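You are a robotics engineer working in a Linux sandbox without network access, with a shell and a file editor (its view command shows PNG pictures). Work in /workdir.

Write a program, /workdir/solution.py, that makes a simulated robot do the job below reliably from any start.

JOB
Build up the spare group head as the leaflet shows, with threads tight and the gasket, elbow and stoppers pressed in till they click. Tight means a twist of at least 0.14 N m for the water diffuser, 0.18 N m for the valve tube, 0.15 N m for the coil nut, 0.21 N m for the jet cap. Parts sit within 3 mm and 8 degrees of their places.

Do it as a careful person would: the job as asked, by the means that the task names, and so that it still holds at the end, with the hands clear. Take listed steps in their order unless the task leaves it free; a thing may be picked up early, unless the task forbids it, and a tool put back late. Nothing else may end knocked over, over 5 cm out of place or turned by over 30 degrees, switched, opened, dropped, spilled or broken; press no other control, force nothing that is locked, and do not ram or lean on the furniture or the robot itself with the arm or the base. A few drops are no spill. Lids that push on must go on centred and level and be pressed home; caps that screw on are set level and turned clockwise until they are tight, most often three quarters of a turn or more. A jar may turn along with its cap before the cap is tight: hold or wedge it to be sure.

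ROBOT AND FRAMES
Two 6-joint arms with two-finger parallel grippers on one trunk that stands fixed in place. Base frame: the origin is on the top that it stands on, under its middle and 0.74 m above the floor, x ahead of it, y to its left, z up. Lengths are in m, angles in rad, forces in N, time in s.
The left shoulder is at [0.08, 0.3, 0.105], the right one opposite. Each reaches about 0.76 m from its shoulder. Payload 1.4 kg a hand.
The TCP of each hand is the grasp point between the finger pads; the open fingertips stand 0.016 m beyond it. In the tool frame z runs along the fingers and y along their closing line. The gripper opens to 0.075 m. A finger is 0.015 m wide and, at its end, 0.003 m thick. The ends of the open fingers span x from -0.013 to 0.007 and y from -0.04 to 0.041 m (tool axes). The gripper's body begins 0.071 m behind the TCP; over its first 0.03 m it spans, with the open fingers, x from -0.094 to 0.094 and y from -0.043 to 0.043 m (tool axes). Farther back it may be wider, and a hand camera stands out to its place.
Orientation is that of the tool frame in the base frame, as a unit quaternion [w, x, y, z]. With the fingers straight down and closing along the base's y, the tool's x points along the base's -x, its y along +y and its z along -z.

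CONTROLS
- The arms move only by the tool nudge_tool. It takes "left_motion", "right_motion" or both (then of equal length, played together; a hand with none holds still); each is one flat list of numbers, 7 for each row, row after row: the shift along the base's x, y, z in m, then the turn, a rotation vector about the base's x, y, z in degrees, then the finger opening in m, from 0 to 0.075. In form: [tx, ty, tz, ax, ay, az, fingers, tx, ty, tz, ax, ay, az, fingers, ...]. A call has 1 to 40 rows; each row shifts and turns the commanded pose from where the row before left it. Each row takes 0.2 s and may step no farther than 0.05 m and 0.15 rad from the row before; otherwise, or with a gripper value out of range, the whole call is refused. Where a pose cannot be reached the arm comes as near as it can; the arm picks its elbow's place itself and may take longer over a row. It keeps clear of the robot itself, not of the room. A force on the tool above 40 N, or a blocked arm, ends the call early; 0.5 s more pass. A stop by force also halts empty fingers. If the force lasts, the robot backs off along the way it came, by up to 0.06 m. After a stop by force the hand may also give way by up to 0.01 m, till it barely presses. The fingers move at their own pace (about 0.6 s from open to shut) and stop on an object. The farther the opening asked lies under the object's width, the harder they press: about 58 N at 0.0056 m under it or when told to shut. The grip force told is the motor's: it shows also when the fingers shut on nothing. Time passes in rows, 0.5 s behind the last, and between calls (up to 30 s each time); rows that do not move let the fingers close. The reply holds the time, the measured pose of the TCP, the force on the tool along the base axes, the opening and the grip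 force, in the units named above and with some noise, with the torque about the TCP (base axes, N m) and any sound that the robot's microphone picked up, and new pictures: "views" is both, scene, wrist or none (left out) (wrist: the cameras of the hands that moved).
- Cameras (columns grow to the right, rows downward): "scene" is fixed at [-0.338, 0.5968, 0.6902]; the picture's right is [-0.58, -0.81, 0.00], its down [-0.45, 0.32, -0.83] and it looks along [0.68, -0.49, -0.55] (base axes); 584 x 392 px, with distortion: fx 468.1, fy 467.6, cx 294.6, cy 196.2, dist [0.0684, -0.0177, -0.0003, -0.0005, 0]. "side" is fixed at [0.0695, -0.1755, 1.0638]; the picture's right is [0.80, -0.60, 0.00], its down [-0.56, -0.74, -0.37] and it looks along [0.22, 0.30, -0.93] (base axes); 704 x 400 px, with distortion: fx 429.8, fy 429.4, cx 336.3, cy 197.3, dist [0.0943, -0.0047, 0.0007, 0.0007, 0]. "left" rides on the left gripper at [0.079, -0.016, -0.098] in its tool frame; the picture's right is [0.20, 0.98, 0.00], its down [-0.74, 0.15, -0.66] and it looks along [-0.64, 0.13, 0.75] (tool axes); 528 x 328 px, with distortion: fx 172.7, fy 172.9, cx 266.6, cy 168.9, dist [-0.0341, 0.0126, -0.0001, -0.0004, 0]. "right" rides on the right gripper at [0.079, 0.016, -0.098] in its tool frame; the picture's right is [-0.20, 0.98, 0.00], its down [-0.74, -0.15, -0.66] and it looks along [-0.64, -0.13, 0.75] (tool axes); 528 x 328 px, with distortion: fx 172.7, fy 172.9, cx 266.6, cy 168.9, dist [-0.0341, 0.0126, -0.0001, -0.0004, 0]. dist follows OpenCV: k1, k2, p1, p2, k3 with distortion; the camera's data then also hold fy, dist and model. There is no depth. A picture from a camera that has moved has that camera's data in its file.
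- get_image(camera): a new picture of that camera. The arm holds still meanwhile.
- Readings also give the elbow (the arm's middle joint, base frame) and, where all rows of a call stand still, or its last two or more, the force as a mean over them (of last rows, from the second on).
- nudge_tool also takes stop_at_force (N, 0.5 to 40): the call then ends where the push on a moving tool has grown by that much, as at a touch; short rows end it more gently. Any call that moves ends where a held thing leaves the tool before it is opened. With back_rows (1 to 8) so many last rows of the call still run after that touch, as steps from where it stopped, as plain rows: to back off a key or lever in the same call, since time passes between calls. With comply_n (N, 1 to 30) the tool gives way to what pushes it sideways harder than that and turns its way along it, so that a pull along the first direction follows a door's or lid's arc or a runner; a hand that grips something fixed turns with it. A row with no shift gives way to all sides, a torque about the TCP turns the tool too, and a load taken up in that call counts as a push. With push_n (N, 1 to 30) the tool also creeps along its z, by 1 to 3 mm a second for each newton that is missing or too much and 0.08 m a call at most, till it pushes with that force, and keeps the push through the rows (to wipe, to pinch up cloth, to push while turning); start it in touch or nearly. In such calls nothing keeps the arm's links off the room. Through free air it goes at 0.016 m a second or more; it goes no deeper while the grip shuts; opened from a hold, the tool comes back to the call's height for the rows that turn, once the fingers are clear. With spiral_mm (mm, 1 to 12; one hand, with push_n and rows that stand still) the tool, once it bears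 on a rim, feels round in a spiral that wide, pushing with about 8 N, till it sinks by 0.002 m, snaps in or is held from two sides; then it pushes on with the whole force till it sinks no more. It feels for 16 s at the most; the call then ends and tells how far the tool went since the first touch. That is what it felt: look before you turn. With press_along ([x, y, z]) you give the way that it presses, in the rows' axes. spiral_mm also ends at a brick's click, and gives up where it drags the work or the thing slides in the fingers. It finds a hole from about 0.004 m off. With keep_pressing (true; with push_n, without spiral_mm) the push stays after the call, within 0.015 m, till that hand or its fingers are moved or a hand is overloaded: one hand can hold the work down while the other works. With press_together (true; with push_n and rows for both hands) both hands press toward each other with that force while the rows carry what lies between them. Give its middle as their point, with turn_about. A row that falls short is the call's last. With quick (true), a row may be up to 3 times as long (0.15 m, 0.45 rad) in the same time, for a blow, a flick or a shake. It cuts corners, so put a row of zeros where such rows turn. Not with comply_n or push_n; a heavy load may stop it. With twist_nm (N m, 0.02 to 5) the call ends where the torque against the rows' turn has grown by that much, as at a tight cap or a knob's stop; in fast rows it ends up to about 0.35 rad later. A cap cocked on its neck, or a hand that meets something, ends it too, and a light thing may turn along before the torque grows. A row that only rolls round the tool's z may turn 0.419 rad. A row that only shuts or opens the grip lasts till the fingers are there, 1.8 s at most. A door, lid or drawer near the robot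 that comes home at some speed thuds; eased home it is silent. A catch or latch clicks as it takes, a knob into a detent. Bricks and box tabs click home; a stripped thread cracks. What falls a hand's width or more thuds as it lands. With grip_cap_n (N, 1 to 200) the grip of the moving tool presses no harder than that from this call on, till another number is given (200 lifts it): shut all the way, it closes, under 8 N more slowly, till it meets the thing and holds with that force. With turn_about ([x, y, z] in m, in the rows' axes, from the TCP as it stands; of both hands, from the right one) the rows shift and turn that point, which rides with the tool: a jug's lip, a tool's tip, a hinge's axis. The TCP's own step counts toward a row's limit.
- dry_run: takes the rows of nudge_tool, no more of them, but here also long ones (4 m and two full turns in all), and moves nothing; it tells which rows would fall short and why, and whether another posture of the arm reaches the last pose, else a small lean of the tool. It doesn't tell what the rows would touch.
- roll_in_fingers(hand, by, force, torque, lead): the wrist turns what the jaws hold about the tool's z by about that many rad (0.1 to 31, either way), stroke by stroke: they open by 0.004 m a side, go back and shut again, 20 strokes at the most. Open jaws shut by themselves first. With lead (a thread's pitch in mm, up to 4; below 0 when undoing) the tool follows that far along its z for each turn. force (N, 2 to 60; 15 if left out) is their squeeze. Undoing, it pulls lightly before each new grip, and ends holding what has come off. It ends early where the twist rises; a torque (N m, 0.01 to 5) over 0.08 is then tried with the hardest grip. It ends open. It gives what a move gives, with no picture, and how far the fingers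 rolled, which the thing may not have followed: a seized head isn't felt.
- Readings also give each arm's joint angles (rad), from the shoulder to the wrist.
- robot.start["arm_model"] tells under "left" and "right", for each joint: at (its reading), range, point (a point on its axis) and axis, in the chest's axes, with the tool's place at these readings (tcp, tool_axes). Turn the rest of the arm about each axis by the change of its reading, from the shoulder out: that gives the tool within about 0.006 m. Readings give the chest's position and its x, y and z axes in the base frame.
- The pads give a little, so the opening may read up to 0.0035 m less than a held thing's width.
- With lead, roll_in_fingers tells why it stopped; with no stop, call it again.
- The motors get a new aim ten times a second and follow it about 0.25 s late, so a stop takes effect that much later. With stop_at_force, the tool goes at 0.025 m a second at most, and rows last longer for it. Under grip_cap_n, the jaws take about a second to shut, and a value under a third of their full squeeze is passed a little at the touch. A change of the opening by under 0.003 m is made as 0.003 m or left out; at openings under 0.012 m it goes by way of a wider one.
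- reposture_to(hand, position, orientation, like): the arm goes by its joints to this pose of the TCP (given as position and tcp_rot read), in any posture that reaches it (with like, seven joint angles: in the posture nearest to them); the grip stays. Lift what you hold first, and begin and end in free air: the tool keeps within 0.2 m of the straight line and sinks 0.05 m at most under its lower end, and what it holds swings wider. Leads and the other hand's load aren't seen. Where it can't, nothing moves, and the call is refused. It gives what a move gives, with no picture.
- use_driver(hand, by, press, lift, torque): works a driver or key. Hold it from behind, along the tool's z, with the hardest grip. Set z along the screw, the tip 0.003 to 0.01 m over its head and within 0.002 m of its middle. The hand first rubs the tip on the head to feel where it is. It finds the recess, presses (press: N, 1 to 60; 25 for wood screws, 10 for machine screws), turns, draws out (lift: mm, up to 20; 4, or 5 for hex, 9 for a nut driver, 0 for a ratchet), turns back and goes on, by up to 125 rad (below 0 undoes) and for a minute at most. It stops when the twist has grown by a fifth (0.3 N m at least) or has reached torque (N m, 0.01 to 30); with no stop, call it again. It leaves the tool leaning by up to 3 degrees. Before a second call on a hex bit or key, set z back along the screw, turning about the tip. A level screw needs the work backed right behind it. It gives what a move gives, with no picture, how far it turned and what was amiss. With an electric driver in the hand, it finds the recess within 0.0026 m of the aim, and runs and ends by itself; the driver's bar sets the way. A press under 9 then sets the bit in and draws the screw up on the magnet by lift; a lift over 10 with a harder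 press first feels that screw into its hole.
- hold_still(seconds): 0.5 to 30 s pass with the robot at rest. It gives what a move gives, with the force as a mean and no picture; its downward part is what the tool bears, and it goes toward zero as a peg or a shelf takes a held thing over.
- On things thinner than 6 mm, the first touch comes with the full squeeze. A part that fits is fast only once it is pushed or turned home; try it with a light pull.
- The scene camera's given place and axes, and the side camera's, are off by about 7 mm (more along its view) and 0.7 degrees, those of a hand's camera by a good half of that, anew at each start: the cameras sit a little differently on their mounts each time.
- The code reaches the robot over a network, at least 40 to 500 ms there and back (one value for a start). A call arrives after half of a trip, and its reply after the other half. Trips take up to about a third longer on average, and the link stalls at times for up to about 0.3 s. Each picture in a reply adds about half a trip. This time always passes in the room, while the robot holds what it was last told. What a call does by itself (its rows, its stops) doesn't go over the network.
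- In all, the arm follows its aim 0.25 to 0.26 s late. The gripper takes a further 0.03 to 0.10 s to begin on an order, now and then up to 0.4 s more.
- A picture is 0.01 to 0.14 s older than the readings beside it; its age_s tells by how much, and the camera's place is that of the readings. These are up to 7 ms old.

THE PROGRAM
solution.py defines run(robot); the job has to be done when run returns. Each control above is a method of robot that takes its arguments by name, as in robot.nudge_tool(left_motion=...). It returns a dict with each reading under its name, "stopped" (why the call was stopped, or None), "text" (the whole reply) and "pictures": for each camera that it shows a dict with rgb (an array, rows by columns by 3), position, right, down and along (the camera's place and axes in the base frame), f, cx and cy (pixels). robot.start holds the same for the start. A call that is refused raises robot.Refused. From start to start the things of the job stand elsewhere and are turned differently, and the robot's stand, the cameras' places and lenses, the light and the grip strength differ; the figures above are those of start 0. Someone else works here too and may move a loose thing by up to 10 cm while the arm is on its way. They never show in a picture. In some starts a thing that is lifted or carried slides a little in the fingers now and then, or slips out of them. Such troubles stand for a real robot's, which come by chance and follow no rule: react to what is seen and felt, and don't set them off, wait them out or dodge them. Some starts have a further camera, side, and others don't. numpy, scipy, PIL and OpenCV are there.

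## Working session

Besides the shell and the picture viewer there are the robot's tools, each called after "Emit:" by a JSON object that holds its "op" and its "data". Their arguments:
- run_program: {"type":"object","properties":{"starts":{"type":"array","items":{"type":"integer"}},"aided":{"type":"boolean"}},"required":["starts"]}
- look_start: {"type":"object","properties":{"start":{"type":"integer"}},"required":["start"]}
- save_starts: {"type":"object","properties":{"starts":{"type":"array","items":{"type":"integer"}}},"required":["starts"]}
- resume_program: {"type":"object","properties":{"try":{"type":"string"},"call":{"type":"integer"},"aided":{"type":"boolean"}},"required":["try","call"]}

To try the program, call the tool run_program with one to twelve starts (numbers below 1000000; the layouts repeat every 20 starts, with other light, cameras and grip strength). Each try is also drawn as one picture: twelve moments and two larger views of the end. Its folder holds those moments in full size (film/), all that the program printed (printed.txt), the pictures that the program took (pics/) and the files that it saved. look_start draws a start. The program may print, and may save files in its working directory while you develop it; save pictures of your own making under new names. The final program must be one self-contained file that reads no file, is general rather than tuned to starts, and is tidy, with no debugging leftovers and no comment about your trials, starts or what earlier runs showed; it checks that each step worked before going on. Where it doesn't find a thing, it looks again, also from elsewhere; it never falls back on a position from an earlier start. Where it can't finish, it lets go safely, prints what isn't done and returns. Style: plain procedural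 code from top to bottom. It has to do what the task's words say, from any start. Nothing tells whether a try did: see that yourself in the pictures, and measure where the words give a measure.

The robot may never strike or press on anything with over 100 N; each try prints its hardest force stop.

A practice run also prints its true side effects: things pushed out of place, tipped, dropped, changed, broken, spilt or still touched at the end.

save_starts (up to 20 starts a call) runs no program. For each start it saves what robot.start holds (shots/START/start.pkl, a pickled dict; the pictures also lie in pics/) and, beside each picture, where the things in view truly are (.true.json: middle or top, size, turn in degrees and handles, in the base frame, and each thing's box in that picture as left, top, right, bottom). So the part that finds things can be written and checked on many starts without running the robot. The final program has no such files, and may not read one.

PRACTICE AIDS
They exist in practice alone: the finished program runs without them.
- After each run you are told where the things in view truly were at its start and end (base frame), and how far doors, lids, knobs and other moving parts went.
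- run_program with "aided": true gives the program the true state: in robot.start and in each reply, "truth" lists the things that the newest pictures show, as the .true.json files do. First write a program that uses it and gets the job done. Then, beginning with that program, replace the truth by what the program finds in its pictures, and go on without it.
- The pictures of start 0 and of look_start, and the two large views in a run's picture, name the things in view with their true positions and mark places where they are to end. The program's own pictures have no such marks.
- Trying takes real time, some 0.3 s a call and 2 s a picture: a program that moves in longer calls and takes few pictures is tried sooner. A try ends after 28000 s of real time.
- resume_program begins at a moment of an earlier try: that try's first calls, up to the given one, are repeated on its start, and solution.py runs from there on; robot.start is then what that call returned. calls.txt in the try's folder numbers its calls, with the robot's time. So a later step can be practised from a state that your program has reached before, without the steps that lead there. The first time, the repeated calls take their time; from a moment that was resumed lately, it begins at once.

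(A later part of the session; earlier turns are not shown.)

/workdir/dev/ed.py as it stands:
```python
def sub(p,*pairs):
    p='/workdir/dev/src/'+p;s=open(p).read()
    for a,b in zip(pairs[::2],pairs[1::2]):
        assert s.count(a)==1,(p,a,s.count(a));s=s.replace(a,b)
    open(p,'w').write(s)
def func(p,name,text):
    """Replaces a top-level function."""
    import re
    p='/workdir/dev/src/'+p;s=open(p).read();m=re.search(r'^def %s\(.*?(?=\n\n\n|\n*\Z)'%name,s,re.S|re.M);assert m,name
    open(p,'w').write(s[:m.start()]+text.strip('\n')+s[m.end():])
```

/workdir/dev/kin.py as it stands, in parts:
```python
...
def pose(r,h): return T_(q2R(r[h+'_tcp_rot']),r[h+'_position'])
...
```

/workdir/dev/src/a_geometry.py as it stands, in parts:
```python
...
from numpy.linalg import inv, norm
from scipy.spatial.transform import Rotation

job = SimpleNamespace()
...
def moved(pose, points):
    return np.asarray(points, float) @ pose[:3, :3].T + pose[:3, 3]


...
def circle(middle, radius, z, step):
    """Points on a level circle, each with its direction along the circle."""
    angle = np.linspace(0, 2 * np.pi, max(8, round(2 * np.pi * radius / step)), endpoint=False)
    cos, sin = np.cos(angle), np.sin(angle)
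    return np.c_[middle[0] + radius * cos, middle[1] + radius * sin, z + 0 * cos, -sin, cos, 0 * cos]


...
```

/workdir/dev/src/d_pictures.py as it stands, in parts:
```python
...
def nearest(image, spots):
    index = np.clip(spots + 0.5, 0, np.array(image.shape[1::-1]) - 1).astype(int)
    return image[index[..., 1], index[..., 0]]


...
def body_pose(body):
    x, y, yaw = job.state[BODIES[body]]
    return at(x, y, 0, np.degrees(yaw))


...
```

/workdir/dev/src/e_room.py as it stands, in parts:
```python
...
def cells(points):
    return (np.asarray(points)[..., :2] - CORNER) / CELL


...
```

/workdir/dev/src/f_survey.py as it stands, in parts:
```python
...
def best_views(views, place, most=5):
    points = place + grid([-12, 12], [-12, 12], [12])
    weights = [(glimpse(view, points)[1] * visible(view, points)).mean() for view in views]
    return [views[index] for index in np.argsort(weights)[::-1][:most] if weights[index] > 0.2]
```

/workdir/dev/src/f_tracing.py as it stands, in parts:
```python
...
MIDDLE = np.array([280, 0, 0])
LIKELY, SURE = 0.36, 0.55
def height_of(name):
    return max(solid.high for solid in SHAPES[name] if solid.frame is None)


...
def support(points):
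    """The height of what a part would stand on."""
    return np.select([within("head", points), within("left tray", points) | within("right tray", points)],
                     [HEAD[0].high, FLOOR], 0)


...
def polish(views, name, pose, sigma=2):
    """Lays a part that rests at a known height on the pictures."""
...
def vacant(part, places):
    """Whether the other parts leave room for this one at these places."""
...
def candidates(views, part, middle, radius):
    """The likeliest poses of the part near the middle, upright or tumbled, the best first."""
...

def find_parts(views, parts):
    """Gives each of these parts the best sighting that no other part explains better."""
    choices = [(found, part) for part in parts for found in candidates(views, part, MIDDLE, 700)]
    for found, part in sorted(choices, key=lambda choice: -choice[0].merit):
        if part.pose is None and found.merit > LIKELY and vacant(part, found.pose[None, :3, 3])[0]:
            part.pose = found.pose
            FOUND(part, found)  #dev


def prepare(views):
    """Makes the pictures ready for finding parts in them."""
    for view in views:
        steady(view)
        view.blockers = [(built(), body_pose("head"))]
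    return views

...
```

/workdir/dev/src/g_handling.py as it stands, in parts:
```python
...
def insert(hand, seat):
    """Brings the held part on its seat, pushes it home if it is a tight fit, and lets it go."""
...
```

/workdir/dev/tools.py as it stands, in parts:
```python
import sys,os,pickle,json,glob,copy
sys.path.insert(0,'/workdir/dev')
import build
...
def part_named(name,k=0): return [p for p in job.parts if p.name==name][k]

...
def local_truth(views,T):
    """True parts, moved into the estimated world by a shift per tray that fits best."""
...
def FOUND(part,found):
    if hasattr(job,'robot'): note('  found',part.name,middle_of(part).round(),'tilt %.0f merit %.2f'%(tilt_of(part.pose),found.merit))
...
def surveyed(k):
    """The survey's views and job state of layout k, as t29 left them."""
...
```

View /tmp/z.png

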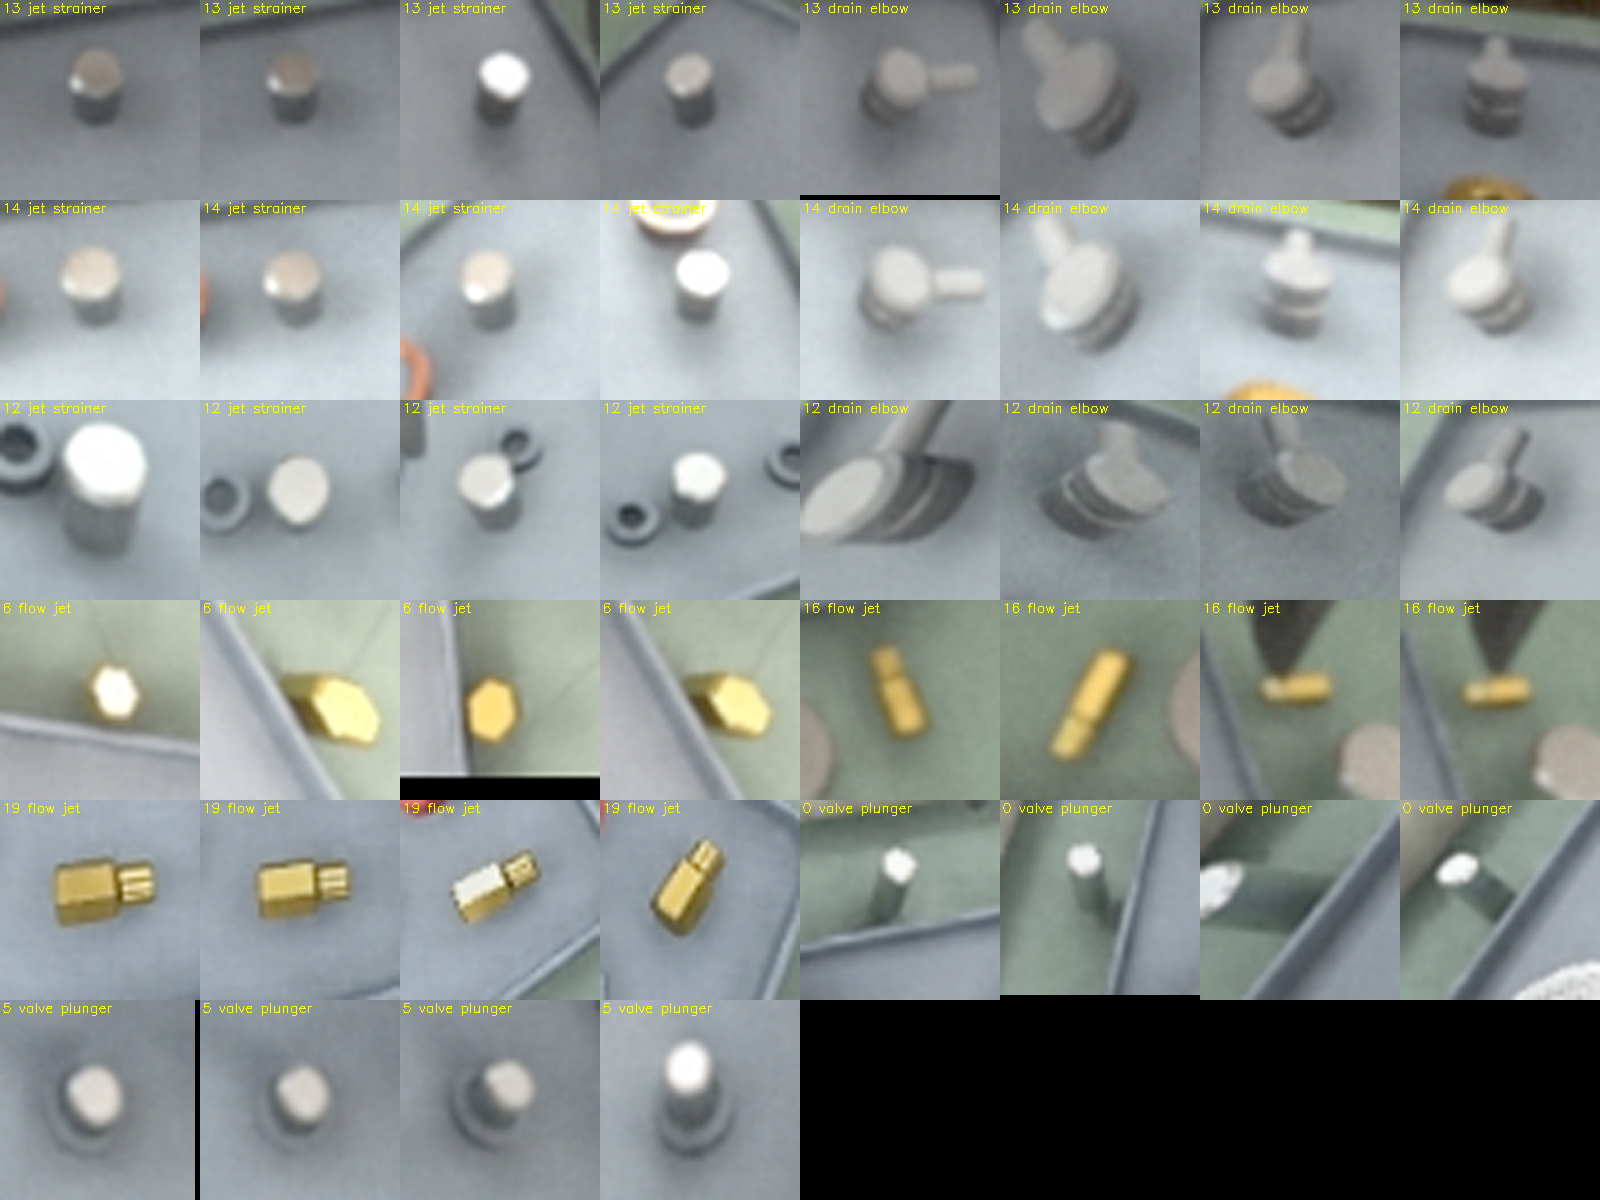

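```bash
cd /workdir; for d in runs/03[3458]_*; do awk '/^STEP valve plunger/,/^DONE valve plunger/' $d/notes.txt | grep -E "^  (pick|candidate)" | awk '{printf "%s ", ($1=="pick")?$2:"c"}' ; echo -n "| "; done; echo; cat > /tmp/e.py <<'E'
import sys; sys.path.insert(0,'/workdir/dev')
from ed import *
sub('a_geometry.py','from scipy.spatial','from scipy.optimize import linear_sum_assignment\nfrom scipy.spatial')
func('f_tracing.py','find_parts','''
def find_parts(views, parts):
    """Shares out the sightings among these parts so that they agree best all told."""
    offers = [(found, row) for row, part in enumerate(parts) for found in candidates(views, part, MIDDLE, 700)]
    offers = sorted((offer for offer in offers if offer[0].merit > LIKELY), key=lambda offer: -offer[0].merit)
    places = np.array([moved(found.pose, [0, 0, height_of(parts[row].name) / 2])[:2] for found, row in offers])
    merits, chosen = np.zeros((len(parts), len(offers))), {}
    for place, (found, row) in zip(places[::-1], offers[::-1]):
        site = np.argmax(norm(places - place, axis=1) < 16)
        merits[row, site], chosen[row, site] = found.merit, found
    for row, site in sorted(zip(*linear_sum_assignment(-merits)), key=lambda pair: -merits[pair]):
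        if merits[row, site] and vacant(parts[row], chosen[row, site].pose[None, :3, 3])[0]:
            parts[row].pose = chosen[row, site].pose
            FOUND(parts[row], chosen[row, site])  #dev
''')
E
python /tmp/e.py; cat > /tmp/a.py <<'E'
import sys;sys.path.insert(0,'/workdir/dev')
from tools import *
views,T=surveyed(6);t=[p for p in local_truth(views,T) if p.name=='flow jet'][0];p=part_named('flow jet');P=t.pose
print(P[:3,3],support(P[:3,3]),nearest(job.bare,cells(P[:3,3])),moved(inv(body_pose('right tray')),P[:3,3]))
vs=best_views(views,P[:3,3]);f=polish(vs,p.name,P);print(f.pose[:3,3],f.match,f.merit)
print([(c.pose[:3,3].round(),round(c.merit,2)) for c in candidates(views,p,P[:3,3],20)])
g=job.ground;im=np.dstack([job.bare*255,np.clip(g*2,0,255),g*0]).astype('u1');cv2.circle(im,tuple(cells(P[:3,3]).astype(int)),2,(0,0,255),-1);cv2.imwrite('/tmp/z.png',cv2.rotate(im,0))
E
python /tmp/a.py; tail -n 2 /tmp/o1; tail -n 4 /tmp/o2
```

```text
m0.16 | | | m0.13 | | | m0.39 | | | | m0.19 c m0.22 | m0.31 m0.21 | | | m0.15 c m0.13 | | | | | m0.11 c m0.13 | m0.16 c m0.18 | m0.35 | m0.28 | m0.12 c m0.13 | m0.18 c m0.16 | 
[ 193.96 -416.78    0.  ] 0.0 True [ -52.52 -122.07    0.  ]
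[ 191.85 -417.      0.05] 0.20799186431199995 0.38851271734240966
[(array([ 192., -418.,   -0.]), np.float64(0.36)), (array([ 192., -417.,    0.]), np.float64(0.36)), (array([ 192., -417.,    0.]), np.float64(0.36)), (array([ 192., -417.,   28.]), np.float64(0.32)), (array([ 192., -417.,   28.]), np.float64(0.32)), (array([ 177., -406.,   11.]), np.float64(0.27)), (array([ 172., -422.,    5.]), np.float64(0.26)), (array([ 169., -413.,    5.]), np.float64(0.17))]
9 t95 []
   t6 diff:l0/0(235) cup:l0/0 gask:l0/0 jet:l7/20 stra:l7/20 ring:l7/20 cap:l3/10(125) seal:l0/0 plun:l0/0 tube:l0/0(235) coil:l9/10 wash:l1/5 nut:l1/5(235) elbo:l15/0 stop:l12/25 stop:r10/25
17 t82 []
   t7 diff:l0/0(80) cup:l0/0 gask:l0/0 jet:r0/0 stra:r0/0 ring:r1/0 cap:r1/0(230) seal:l0/0 plun:l2/0 tube:l1/5(230) coil:l15/20 wash:r1/5 nut:r1/5(225) elbo:r3/10 stop:r1/0 stop:r0/0
18 t93 []
   t7 diff:l0/0(225) cup:l0/0 gask:l0/0 jet:r0/0 stra:r1/0 ring:r1/0 cap:r0/0(235) seal:l0/0 plun:l0/0 tube:l0/0(230) coil:l4/15 wash:r1/5 nut:r2/5(230) elbo:r18/10 stop:r0/0 stop:r0/0
```

```bash
cd /workdir; cat solution.py; ls dev dev/src; wc -l dev/src/*; cat dev/build.py
```

```text
import sys; sys.path.insert(0,'/workdir/dev')
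import tools
from tools import *
def run(robot):
    resume(robot,'038_start0',220)
    try:
        rng=np.random.default_rng(1)
        for name in ('copper ring','valve seal'):
            p=part_named(name);STEP(p)
            if name=='valve seal':
                q=part_named('jet cap');STEP(q);fit_part(q);DONE(q);STEP(p)
            for k in range(3):
                try:
                    hand,seat=fetch(p);set_aside(hand)
                except Trouble as e: note('TROUBLE',e,true_local(name));recover(p)
            hand,seat=fetch(p)
            for k in range(5):
                goal=line_up(hand,seat);a=rng.uniform(0,360);off=at(*moved(at(yaw=a),[2.5+k/3,0,0]))
                settle(hand,raised(off@goal,approach_of(p.how)),.5)
                if name=='copper ring': lower(hand,raised(off@goal,10),4,7)
                lower(hand,raised(off@goal,-3),2.5,4.5);note('  LET GO',true_local(name))
                release(hand);move(hand,raised(where(hand),30),pace=10);note('  HANGS',true_local(name))
                hand=centre(p);job.reply['truth']=look(hand) and job.reply['truth'];note('  RESULT',true_local(name))
                if k==4 or name=='valve seal': break
                hold=inv(p.pose)@where(hand)
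                move(hand,raised(where(hand),30),pace=10);p.seen_closely=True
                pick_up(hand,p,hold);seat=p.how.seat@at(yaw=yaw_of(inv(body_pose('head'))@where(hand)@p.grip))
            move(hand,raised(where(hand),30),pace=10)
            if name=='copper ring': add_to_head(p)
            DONE(p)
    except Exception: note('FAILED',traceback.format_exc()[-1200:])
    finally: flush()
dev:
__pycache__
ba.py
ba3.pkl
bigba.py
both.sh
build.py
cal.py
crops.py
devlib.py
ed.py
fing.pkl
fing.py
fing2.py
kin.py
lg.py
m1.py
m2.pkl
m2.py
m3.py
m4.py
m5.pkl
m5.py
n.sh
s.sh
sheet.py
sol_dev.py
src
src_old1
src_old2
src_old3
src_old4
t1.py
t10.py
t11.py
t12.py
t13.py
t14.py
t15.py
t16.py
t17.py
t18.py
t19.py
t2.py
t20.py
t21.py
t22.py
t23.py
t24.py
t25.py
t26.py
t27.py
t28.py
t29.py
t3.py
t30.py
t31.py
t32.py
t33.py
t34.py
t35.py
t36.py
t37.py
t38.py
t39.py
t4.py
t40.py
t5.py
t6.py
t7.py
t8.py
t9.py
tools.py
vis.py

dev/src:
a_geometry.py
b_things.py
c_arms.py
d_pictures.py
e_room.py
f_survey.py
f_tracing.py
g_handling.py
h_job.py
  190 dev/src/a_geometry.py
   83 dev/src/b_things.py
  237 dev/src/c_arms.py
  286 dev/src/d_pictures.py
  159 dev/src/e_room.py
  173 dev/src/f_survey.py
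  268 dev/src/f_tracing.py
  524 dev/src/g_handling.py
  133 dev/src/h_job.py
 2053 total
import glob,os
d=os.path.dirname(os.path.abspath(__file__))
def source(): return ''.join(open(f).read() for f in sorted(glob.glob(d+'/src/*.py')))
if __name__=='__main__': open(d+'/sol.py','w').write(source())
```

```bash
cd /workdir; cat dev/src/a_geometry.py dev/src/b_things.py
```

```text
"""Builds up the spare group head with two arms.

Lengths are in mm and angles in degrees, except in twists (mm, rad) and in the
calls to the robot. Poses are 4 x 4 matrices.
"""
import itertools
from types import SimpleNamespace

import cv2
import numpy as np
from numpy.linalg import inv, norm
from scipy.optimize import linear_sum_assignment
from scipy.spatial.transform import Rotation

job = SimpleNamespace()


class Trouble(Exception):
    """A step did not work."""


# ---------------------------------------------------------------- geometry

def rotation(vector):
    return cv2.Rodrigues(np.array(vector, float))[0]


def frame(axes, place):
    pose = np.eye(4)
    pose[:3, :3], pose[:3, 3] = axes, place
    return pose


def at(x=0, y=0, z=0, yaw=0):
    return frame(rotation([0, 0, np.radians(yaw)]), [x, y, z])


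def twist(six):
    return frame(rotation(six[3:]), six[:3])


def untwist(pose):
    return np.r_[pose[:3, 3], Rotation.from_matrix(pose[:3, :3]).as_rotvec()]


def carry_twist(pose):
    """The matrix that takes a twist in the pose's frame to the outer frame."""
    axes = pose[:3, :3]
    return np.block([[axes, np.cross(pose[:3, 3], axes.T).T], [np.zeros((3, 3)), axes]])


def moved(pose, points):
    return np.asarray(points, float) @ pose[:3, :3].T + pose[:3, 3]


def wrap(angle, period=360):
    return (angle + period / 2) % period - period / 2


def bearing(vector):
    return np.degrees(np.arctan2(vector[1], vector[0]))


def yaw_of(pose):
    return bearing(pose[:2, 1]) - 90


def tilt_of(pose):
    return np.degrees(np.arccos(np.clip(pose[2, 2], -1, 1)))


def posture(place, heading, lean=0):
    """A tool pose: fingers down, camera looking along heading, tips leaning that way."""
    return at(*place, heading) @ twist([0, 0, 0, 0, np.radians(180 - lean), 0])


def spread(*sigmas):
    """The covariance of a twist, from standard deviations in mm and degrees."""
    return np.diag(np.r_[sigmas[:3], np.radians(sigmas[3:])] ** 2)


def grid(*axes):
    return np.array(list(itertools.product(*axes)), float)


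# ---------------------------------------------------------------- solids
# A shape is a list of solids, each upright in its own frame. "edges" names those that are looked for in pictures:
# top, bottom, sides and the rim of the hole.

def disc(radius, low, high, edges="tbs", hole=0, x=0, y=0):
    return SimpleNamespace(middle=np.array([x, y], float), radius=radius, corners=None,
                           low=low, high=high, edges=edges, hole=hole, frame=None)


def spout(radius, start, end, z):
    """A round pipe along y."""
    solid = disc(radius, start, end, "ts")
    solid.frame = at(z=z) @ twist([0, 0, 0, -np.pi / 2, 0, 0])
    return solid


def into_solid(solid, points):
    return points if solid.frame is None else moved(inv(solid.frame), points)


def out_of_solid(solid, points):
    return points if solid.frame is None else moved(solid.frame, points)


def prism(corners, low, high, edges="tbs", hole=0):
    corners = np.array(corners, float)
    middle = corners.mean(0)
    return SimpleNamespace(middle=middle, radius=norm(corners - middle, axis=1).max(), corners=corners,
                           low=low, high=high, edges=edges, hole=hole, frame=None)


def box(x0, x1, y0, y1, low, high, edges="tbs", hole=0):
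    return prism([[x0, y0], [x1, y0], [x1, y1], [x0, y1]], low, high, edges, hole)


def hexagon(flats, low, high, edges="tbs"):
    angle = np.radians(30 + 60 * np.arange(6))
    return prism(flats / 3 ** 0.5 * np.c_[np.cos(angle), np.sin(angle)], low, high, edges)


def circle(middle, radius, z, step):
    """Points on a level circle, each with its direction along the circle."""
    angle = np.linspace(0, 2 * np.pi, max(8, round(2 * np.pi * radius / step)), endpoint=False)
    cos, sin = np.cos(angle), np.sin(angle)
    return np.c_[middle[0] + radius * cos, middle[1] + radius * sin, z + 0 * cos, -sin, cos, 0 * cos]


def line(start, end, step):
    start, span = np.array(start, float), np.subtract(end, start)
    count = max(1, round(norm(span) / step))
    share = (np.arange(count)[:, None] + 0.5) / count
    return np.c_[start + share * span, np.tile(span / norm(span), (count, 1))]


def solid_edges(solid, eye, step):
    pieces, corners, eye = [], solid.corners, into_solid(solid, eye)
    for letter, z in (("t", solid.high), ("b", solid.low)):
        if letter in solid.edges and corners is None:
            pieces.append(circle(solid.middle, solid.radius, z, step))
        elif letter in solid.edges:
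            pieces += [line([*a, z], [*b, z], step) for a, b in zip(np.roll(corners, 1, 0), corners)]
    if "s" in solid.edges:
        if corners is None:
            away = eye[:2] - solid.middle
            angle = np.radians(bearing(away)) + np.array([1, -1]) * np.arccos(min(1, solid.radius / norm(away)))
            corners = solid.middle + solid.radius * np.c_[np.cos(angle), np.sin(angle)]
        pieces += [line([*corner, solid.low], [*corner, solid.high], step) for corner in corners]
    if "h" in solid.edges:
        pieces.append(circle(solid.middle, solid.hole, solid.high, step))
    if solid.frame is not None:
        pieces = [np.c_[moved(solid.frame, piece[:, :3]), piece[:, 3:] @ solid.frame[:3, :3].T] for piece in pieces]
    return pieces


def round_span(start, rays, radius):
    square, lead = (rays ** 2).sum(1) + 1e-12, rays @ start
    room = lead ** 2 - square * (start @ start - radius ** 2)
    root = np.sqrt(np.maximum(room, 0))
    return np.where(room > 0, (-lead - root) / square, np.inf), np.where(room > 0, (root - lead) / square, -np.inf)


def hidden(shape, viewpoint, points, grow=-0.2):
    """Which of the points the shape hides from the viewpoint."""
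    result = np.zeros(len(points), bool)
    for solid in shape:
        eye = into_solid(solid, viewpoint)
        rays = into_solid(solid, points) - eye + 1e-9
        low, high = (solid.low - grow - eye[2]) / rays[:, 2], (solid.high + grow - eye[2]) / rays[:, 2]
        enter, leave = np.maximum(np.minimum(low, high), 0), np.maximum(low, high)
        if solid.corners is None:
            first, last = round_span(eye[:2] - solid.middle, rays[:, :2], solid.radius + grow)
        else:
            sides = solid.corners - np.roll(solid.corners, 1, 0)
            normals = np.c_[sides[:, 1], -sides[:, 0]] / norm(sides, axis=1)[:, None]
            speed = rays[:, :2] @ normals.T + 1e-12
            meet = (((solid.corners - eye[:2]) * normals).sum(1) + grow) / speed
            first, last = np.where(speed < 0, meet, -np.inf).max(1), np.where(speed > 0, meet, np.inf).min(1)
        enter, leave = np.maximum(enter, first), np.minimum(leave, last)
        if solid.hole:
            first, last = round_span(eye[:2] - solid.middle, rays[:, :2], solid.hole - grow)
            enter = np.where((first <= enter) & (enter < last), last, enter)
        result |= (enter < leave) & (enter < 1)
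    return result


# ---------------------------------------------------------------- the things

FINGER_EDGES = [([6.81, 3.54, 8.71], [7.24, 7.61, -15.58]), ([7.24, 7.61, -15.58], [7.25, 22.5, -51.9]),
                ([-6.63, -0.51, 7.3], [-46.63, 2.01, -36.04])]
FINGER_HULLS = [[[7, 0, 10], [7, 3.3, 10], [0, 0, 15], [-7, -0.5, 7.4], [-7, 3, 7.4], [7, 7.6, -16], [7, 0, -16]],
                [[7, 0, -16], [7, 7.6, -16], [-7, -0.5, 7.4], [-7, 3, 7.4], [7, 27, -62], [7, 28, -75], [7, 0, -75],
                 [-47, 1, -36], [-89, 2, -67], [-59, 24, -67]]]
GRIPPER_HULL = grid([-93, 9], [-62, 62], [-65, -145])
TIP = 15


def rounded_box(half_x, half_y, corner):
    angles = np.radians([0, 45, 90])
    quarter = np.c_[half_x - corner + corner * np.cos(angles), half_y - corner + corner * np.sin(angles)]
    return np.vstack([quarter, quarter[::-1] * [-1, 1], -quarter, quarter[::-1] * [1, -1]])


BOWL, VALVE, JET, BLOCK = -72.3, 7.7, 64.2, 109.8
FLOOR = 6
ROBOT = [disc(55, 0, 500, "", 0, 10), disc(48, 0, 160, "", 0, 60, 300), disc(48, 0, 160, "", 0, 60, -300)]
PARKED = [disc(95, 0, 400, "")]
TRAY, TAPER = [prism(rounded_box(95.5, 116.1, 10), 0, 15, "")], 4.5
HEAD = [box(-125, 125, -58, 58, 0, 8.7), disc(45.7, 41, 47.5, "tsh", 37, BOWL), disc(44, 9, 41, "", 0, BOWL),
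        box(-30, 96.6, -20, 20, 9, 40, ""), box(96.6, 122.8, -48.5, 48.5, 9, 43.9, "t"),
        disc(5.5, 43.8, 43.9, "t", 0, BLOCK, 32.5), disc(5.5, 43.8, 43.9, "t", 0, BLOCK, -32.5),
        disc(25.1, 41, 44.4, "t", 0, BOWL), disc(3.5, 44.4, 54.3, "ts", 0, BOWL),
        disc(13.8, 40, 48.3, "tbs", 0, VALVE), disc(8.3, 48.3, 56, "tsh", 6.5, VALVE),
        disc(14.8, 40, 48.3, "tbs", 0, JET), disc(10.1, 48.3, 54, "tsh", 9.1, JET)]
SHAPES = {
    "water diffuser": [disc(14.6, 0, 12, "tbsh", 4.4)],
    "shower cup": [disc(27.8, 1.5, 20, "ts"), disc(30, 0, 1.5, "b")],
    "blue gasket": [disc(36.5, 0, 8, "tbh", 29)],
    "flow jet": [hexagon(10.3, 8, 22), disc(3.9, 0, 8, "bs")],
    "jet strainer": [disc(7.8, 0, 22)],
    "copper ring": [disc(14.9, 0, 2, "tbh", 11.7)],
    "jet cap": [hexagon(29.2, 0, 22, "bs"), disc(12.8, 22, 26.2, "t"), disc(10.2, 0, 0.1, "b")],
    "valve seal": [disc(14.1, 0, 3, "tbh", 9.9)],
    "valve plunger": [disc(5.4, 0, 28)],
    "valve tube": [hexagon(25.4, 0, 10), disc(7.9, 10, 44.3, "ts"), disc(4.9, 44.3, 56, ""), disc(4.1, 56, 69, "ts")],
    "solenoid coil": [box(-17, 17, -17.8, 17.8, 0, 36, "tbsh", 8.3), box(-3, 3, -28.2, -18, 9, 10, "t"),
                      box(4.8, 11.4, -28.2, -18, 19.5, 20.5, "t"), box(-11.4, -4.8, -28.2, -18, 19.5, 20.5, "t")],
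    "coil washer": [disc(11.9, 0, 2, "tbh", 5.6)],
    "coil nut": [disc(12.1, 0, 10, "tbsh", 5.3)],
    "drain elbow": [disc(6.5, 17.3, 21, "t"), disc(8.5, 9.6, 17.3, "bs"), disc(8.5, 0, 9.1, "bs"), spout(3.6, 7, 22, 14.5)],
    "red stopper": [disc(8.4, 7, 20), disc(4.7, 0, 7, "bs")]}
PLAIN, BRASS = (-0.11, 0.07), (-0.23, -0.42)
TINTS = {"water diffuser": BRASS, "flow jet": BRASS, "valve tube": BRASS, "coil nut": BRASS,
         "blue gasket": (0.2, 0.37), "copper ring": (-0.35, -0.08), "red stopper": (-0.74, 0.03), "jet cap": (-0.17, 0)}
PEG_TOP = 18
TOP_HEAVY = ["flow jet", "jet cap", "red stopper"]


def step(name, x, y, z, entry, slack, width, hold, depth, turn=0, squeeze=40, keyed=False, torque=0, turns=3,
         press=None, aside=0, drop=0, snug=False, spare=0.26, yaw=0):
    """A step of the leaflet. The part ends with its foot at x, y, z on the head. It first meets the head at the
    height entry, and may be let go slack above the height to which the fingers bring it, which is drop above the end.
    The fingers take it where it is width wide, hold above its foot, aside from its axis and depth behind their tips,
    at any heading or at multiples of turn. A click fit is pressed with the fingertips press apart."""
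    return SimpleNamespace(name=name, seat=at(x, y, z, yaw), entry=entry, slack=slack, width=width, hold=hold, depth=depth,
                           turn=turn, squeeze=squeeze, keyed=keyed, torque=torque, thread=360 * turns, press=press,
                           aside=aside, drop=drop, snug=snug, spare=spare)


LEAFLET = [
    step("water diffuser", BOWL, 0, 44.4, 54.5, 3, 29.2, 7, 4.5, torque=0.14, drop=3.75),
    step("shower cup", BOWL, 0, 40, 56.5, 3, 56, 13, 6, squeeze=9),
    step("blue gasket", BOWL, 0, 41, 60, 2.5, 7.5, 6.5, 1.5, squeeze=9, press=62, aside=32.8, drop=15.5),
    step("flow jet", JET, 0, 40, 54, 4, 10.3, 18.5, 3.5, turn=60),
    step("jet strainer", JET, 0, 48, 62, 4, 15.6, 17, 5, squeeze=25),
    step("copper ring", JET, 0, 48.3, 70, 4, 29.8, 1, 3.5, squeeze=25),
    step("jet cap", JET, 0, 50.3, 70, 3, 29, 13, 8, turn=60, torque=0.21, drop=3.75),
    step("valve seal", VALVE, 0, 48.3, 56, 3.2, 28.2, 1.5, 3.5, squeeze=60, snug=True),
    step("valve plunger", VALVE, 0, 48, 56, 4, 10.8, 23, 6),
    step("valve tube", VALVE, 0, 51, 76, 3, 25, 6, 4, turn=60, torque=0.18, drop=3.75),
    step("solenoid coil", VALVE, 0, 61, 120, 5, 35, 29, 8, turn=90, keyed=True, yaw=3),
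    step("coil washer", VALVE, 0, 97, 120, 4, 23.8, 1, 3.5, drop=3),
    step("coil nut", VALVE, 0, 98.3, 120, 3, 24.2, 7.5, 4, torque=0.15, turns=6, drop=9, spare=0.17),
    step("drain elbow", VALVE, 0, 110, 120, 5, 16.4, 14.5, 7, turn=180, squeeze=60, keyed=True, press=0),
    step("red stopper", BLOCK, 32.5, 37, 44, 4, 16.8, 16.5, 5, squeeze=60, press=0),
    step("red stopper", BLOCK, -32.5, 37, 44, 4, 16.8, 16.5, 5, squeeze=60, press=0)]
BY_SIZE = [["blue gasket", "shower cup", "solenoid coil"],
           ["valve seal", "water diffuser", "coil washer", "coil nut", "copper ring", "red stopper", "valve tube"],
           ["jet cap", "jet strainer", "drain elbow"], ["valve plunger", "flow jet"]]
```

```bash
cd /workdir; cat dev/src/c_arms.py
```

```text
# ---------------------------------------------------------------- arms
# job.state holds what is learnt from the pictures, with its covariance in job.doubt. For each arm: the
# errors of the six joint readings, of the base's place and of the tool's length, and a twist of the
# camera on its mount. For the head and each tray: x, y and yaw.

JOINTS = [0, 1, 3, 4, 5, 6]
STRAIGHTEST = np.radians(26)
MOST_SAG, MOST_STEERING = np.array([30, 30, 30, 0.15, 0.15, 0.15]), np.array([3.5, 3.5, 0, 0.05, 0.05, 0.05])
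LEFT_CAMERA = frame(Rotation.from_rotvec([-34.36, -27.96, 74.70], degrees=True).as_matrix(), [79.9, -16.1, -102.4])


def new_hand(name, index):
    model, side = job.reply["arm_model"][name], 1 - 2 * index
    chest = np.array(job.reply["chest position"])
    axes = np.array(model["axis"])[JOINTS]
    tool_axes = Rotation.from_matrix(np.array(model["tool_axes"]).T).as_matrix()
    hand = SimpleNamespace(
        name=name, side=side, zero=np.array(model["at"])[JOINTS], limits=np.array(model["range"])[JOINTS],
        pivots=1000 * (np.array(model["point"])[JOINTS] + chest), axes=axes / norm(axes, axis=1)[:, None],
        home=frame(tool_axes, 1000 * (model["tcp"] + chest)),
        camera=np.diag([1, side, 1, 1]) @ LEFT_CAMERA @ np.diag([side, 1, 1, 1]),
        errors=slice(16 * index, 16 * index + 10), mount=slice(16 * index + 10, 16 * index + 16), held=None,
        tint=None, sag=np.zeros(6))
    hand.limits[2, 0] = STRAIGHTEST
    hand.base = hand.pivots[0, :2]
    centre = hand.pivots[5] + hand.axes[5] * ((hand.pivots[4] - hand.pivots[5]) @ hand.axes[5])
    hand.wrist = moved(inv(hand.home), centre)
    hand.links = norm(np.diff([*hand.pivots[1:4], centre], axis=0), axis=1)
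    hand.shape_at_zero = arm_shape(hand, hand.home[None])[0][0]
    hand.aim, hand.width = read_pose(hand), opening(hand)
    return hand


def read_pose(hand):
    turn = Rotation.from_quat(np.roll(job.reply[hand.name + "_tcp_rot"], -1))
    return frame(turn.as_matrix(), 1000 * np.array(job.reply[hand.name + "_position"]))


def read_angles(hand):
    return np.array(job.reply[hand.name + "_joint angles"])[JOINTS]


def opening(hand):
    return 1000 * job.reply[hand.name + "_width"]


def force(hand):
    return np.array(job.reply[hand.name + "_wrist_force"])


def chain(hand, angles):
    """The tool's pose at these joint angles, and each joint's twist."""
    pose, pivots, axes = np.eye(4), [], []
    for pivot, axis, angle in zip(hand.pivots, hand.axes, angles - hand.zero):
        pivots.append(moved(pose, pivot))
        axes.append(pose[:3, :3] @ axis)
        turn = rotation(axis * angle)
        pose = pose @ frame(turn, pivot - turn @ pivot)
    return pose @ hand.home, np.c_[np.cross(pivots, axes), axes].T


def arm_shape(hand, poses):
    """For tool poses: the six joints' angles in the arm's own terms, and the places of the wrist's two motors."""
    tool_x, tool_z = poses[:, :3, 0], poses[:, :3, 2]
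    centre = poses[:, :3, :3] @ hand.wrist + poses[:, :3, 3]
    swing = np.arctan2(centre[:, 1] - hand.base[1], centre[:, 0] - hand.base[0])
    out, up = np.c_[np.cos(swing), np.sin(swing), 0 * swing], np.array([0, 0, 1])
    pitch = np.arctan2((tool_z * out).sum(1), -tool_z[:, 2])
    bend = np.arcsin(np.clip((tool_z * np.cross(up, out)).sum(1), -1, 1))
    ahead = out * np.cos(pitch)[:, None] + up * np.sin(pitch)[:, None]
    roll = np.arctan2((np.cross(ahead, -tool_x) * tool_z).sum(1), -(ahead * tool_x).sum(1))
    elbow_end = centre + hand.links[2] * (up * np.cos(pitch)[:, None] - out * np.sin(pitch)[:, None])
    reach = ((elbow_end - [*hand.base, 0]) * out).sum(1) - norm(hand.pivots[1, :2] - hand.base)
    rise = elbow_end[:, 2] - hand.pivots[1, 2]
    upper, fore, chord = hand.links[0], hand.links[1], np.hypot(reach, rise)
    lift = np.arctan2(rise, reach) + np.arccos(np.clip((upper ** 2 + chord ** 2 - fore ** 2) / (2 * upper * chord), -1, 1))
    fold = np.arccos(np.clip((chord ** 2 - upper ** 2 - fore ** 2) / (2 * upper * fore), -1, 1))
    angles = np.c_[swing * hand.axes[0, 2], -lift, fold, lift - fold - pitch, bend * hand.axes[4, 0],
                   -roll * hand.axes[5, 2]]
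    return angles, np.stack([elbow_end, centre + 40 * ahead], 1)


def solve_arm(hand, goals):
    """The joint readings at which the tool truly has these poses."""
    errors = job.state[hand.errors]
    angles = arm_shape(hand, at(*-errors[6:9]) @ np.reshape(goals, (-1, 4, 4)) @ at(z=-errors[9]))[0]
    return angles - hand.shape_at_zero + hand.zero - errors[:6]


def reach_margin(hand, goals):
    """How many degrees the tightest joint stays from its limit."""
    angles = solve_arm(hand, goals)
    return np.degrees(np.minimum(angles - hand.limits[:, 0], hand.limits[:, 1] - angles).min(1))


def true_pose(hand, pose, angles):
    errors = job.state[hand.errors]
    bent = chain(hand, angles + errors[:6])[0] @ inv(chain(hand, angles)[0])
    return at(*errors[6:9]) @ bent @ pose @ at(z=errors[9])


def where(hand):
    return true_pose(hand, read_pose(hand), read_angles(hand))


def as_read(hand, goal):
    """What the readings will say when the tool truly has this pose."""
    errors, angles = job.state[hand.errors], solve_arm(hand, goal)[0]
    bent = chain(hand, angles + errors[:6])[0] @ inv(chain(hand, angles)[0])
    return inv(bent) @ at(*-errors[6:9]) @ goal @ at(z=-errors[9])


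# ---------------------------------------------------------------- motion

def command(control, **arguments):
    reply = getattr(job.robot, control)(**arguments)
    job.reply = {**job.reply, **reply}
    job.clicks += "snap" in reply["text"] or "click" in reply["text"]
    return reply


def steps(hand, start, goal, pace, roll=8):
    """Poses along a straight line; the wrist rolls the way that its joint allows."""
    radials = [bearing(pose[:2, 3] - hand.base) for pose in (start, goal)]
    first, last = (radial + wrap(yaw_of(pose) - radial) for radial, pose in zip(radials, (start, goal)))
    level = at(yaw=-first) @ start
    tilt = untwist(inv(level) @ at(yaw=-last) @ goal) * [0, 0, 0, 1, 1, 1]
    shift = goal[:3, 3] - start[:3, 3]
    roll = min(roll, pace / 2)
    count = int(max(norm(shift) / pace, (abs(last - first) + np.degrees(norm(tilt))) / roll)) + 1
    return [frame((at(yaw=first + share * (last - first)) @ level @ twist(share * tilt))[:3, :3],
                  start[:3, 3] + share * shift) for share in np.arange(1, count + 1) / count]


def split(start, goal):
    """Poses from start to goal that are no farther apart than a row may step."""
    shift, turn = goal[:3, 3] - start[:3, 3], untwist(goal @ inv(start))[3:]
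    rolls = norm(np.cross(turn, start[:3, 2])) < 0.015 and norm(shift) < 1.7
    count = int(max(norm(shift) / 49, norm(turn) / (0.41 if rolls else 0.148))) + 1
    return [frame(rotation(share * turn) @ start[:3, :3], start[:3, 3] + share * shift)
            for share in np.arange(1, count + 1) / count]


def play(hand, poses, width=None, rest=0, **options):
    """Leads the commanded pose through these poses, given as they will be read."""
    width = hand.width if width is None else float(np.clip(width, 0, 75))
    poses = [hand.aim, *poses]
    poses = [pose for start, goal in zip(poses, poses[1:]) for pose in split(start, goal)] + poses[-1:] * rest
    views = options.pop("views", "none")
    for first in range(0, len(poses), 40):
        batch, rows = poses[first:first + 40], []
        for start, goal in zip([hand.aim, *batch], batch):
            rows += [*(goal[:3, 3] - start[:3, 3]) / 1000, *np.degrees(untwist(goal @ inv(start))[3:]), width / 1000]
        reply = command("nudge_tool", views=views if first + 40 >= len(poses) else "none",
                        **{hand.name + "_motion": [float(number) for number in rows]}, **options)
        hand.aim, hand.width = batch[-1], width
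        if reply["stopped"] or "out of reach" in reply["text"]:
            hand.aim, hand.sag = read_pose(hand), np.zeros(6)
            if "left the tool" in reply["text"] or "twist_nm" not in options:
                raise Trouble(reply["stopped"] or "the %s arm fell short" % hand.name)
            break
    return reply


def offset(hand):
    """How far the tool stands off its command: a shift and a turn."""
    now = read_pose(hand)
    return np.r_[now[:3, 3] - hand.aim[:3, 3], untwist(now @ inv(hand.aim))[3:]]


def lag(hand):
    """How far the tool stands off its command because something holds it back."""
    return offset(hand) - hand.sag


def note_sag(hand):
    """Notes how far the soft joints let the tool hang off its command in free air."""
    hand.sag = np.clip(offset(hand), -MOST_SAG, MOST_SAG)


def order(hand, goal, sag):
    """The command that brings the tool to this true pose."""
    goal = as_read(hand, goal)
    return frame(rotation(-sag[3:]) @ goal[:3, :3], goal[:3, 3] - sag[:3])


def move(hand, *goals, pace=30, roll=8, **options):
    """Goes through these true poses in straight lines."""
    poses = [hand.aim]
    for goal in goals:
        poses += steps(hand, poses[-1], order(hand, goal, hand.sag), pace, roll)
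    return play(hand, poses[1:], **options)


def settle(hand, goal, within=0.5, tries=4):
    """Corrects the tool's pose in free air until it is this near to the goal."""
    for _ in range(tries):
        miss = untwist(inv(where(hand)) @ goal)
        if norm(miss[:3]) < within and np.degrees(norm(miss[3:])) < 2 * within:
            break
        note_sag(hand)
        move(hand, goal, pace=8)


def sink(hand, goal, by):
    """Lowers the command, and steers the tool back over the goal as far as that takes little force."""
    aim = order(hand, goal, hand.sag + np.clip(lag(hand), -MOST_STEERING, MOST_STEERING))
    aim[2, 3] = hand.aim[2, 3] - by
    play(hand, steps(hand, hand.aim, aim, 2.5))


def height_over(hand, goal):
    return where(hand)[2, 3] - goal[2, 3]


def lower(hand, goal, stage=4, most_lag=6):
    """Goes down to the goal by stages, until the tool is there or is held up."""
    for _ in range(40):
        if height_over(hand, goal) < 0.7 or lag(hand)[2] > most_lag:
            break
        sink(hand, goal, np.clip(height_over(hand, goal), 2, stage))
        note("  low", job.robot.n, (where(hand)[:3, 3] - goal[:3, 3]).round(1), "lag %.1f" % lag(hand)[2], force(hand), true_local(job.current.name))  #dev


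def wiggle(hand, radius):
    """Circles the command out to this radius and back, so that a part that bears lightly on a rim slides off it."""
    sizes = radius * np.minimum(1, 1.5 * np.sin(np.linspace(0, np.pi, 22)[1:]))
    play(hand, [at(*moved(at(yaw=45 * count), [size, 0, 0])) @ hand.aim for count, size in enumerate(sizes)])


def relax(hand):
    """Stops pushing on whatever the tool touches."""
    move(hand, where(hand), pace=6)


def raised(pose, by):
    return at(z=by) @ pose
```

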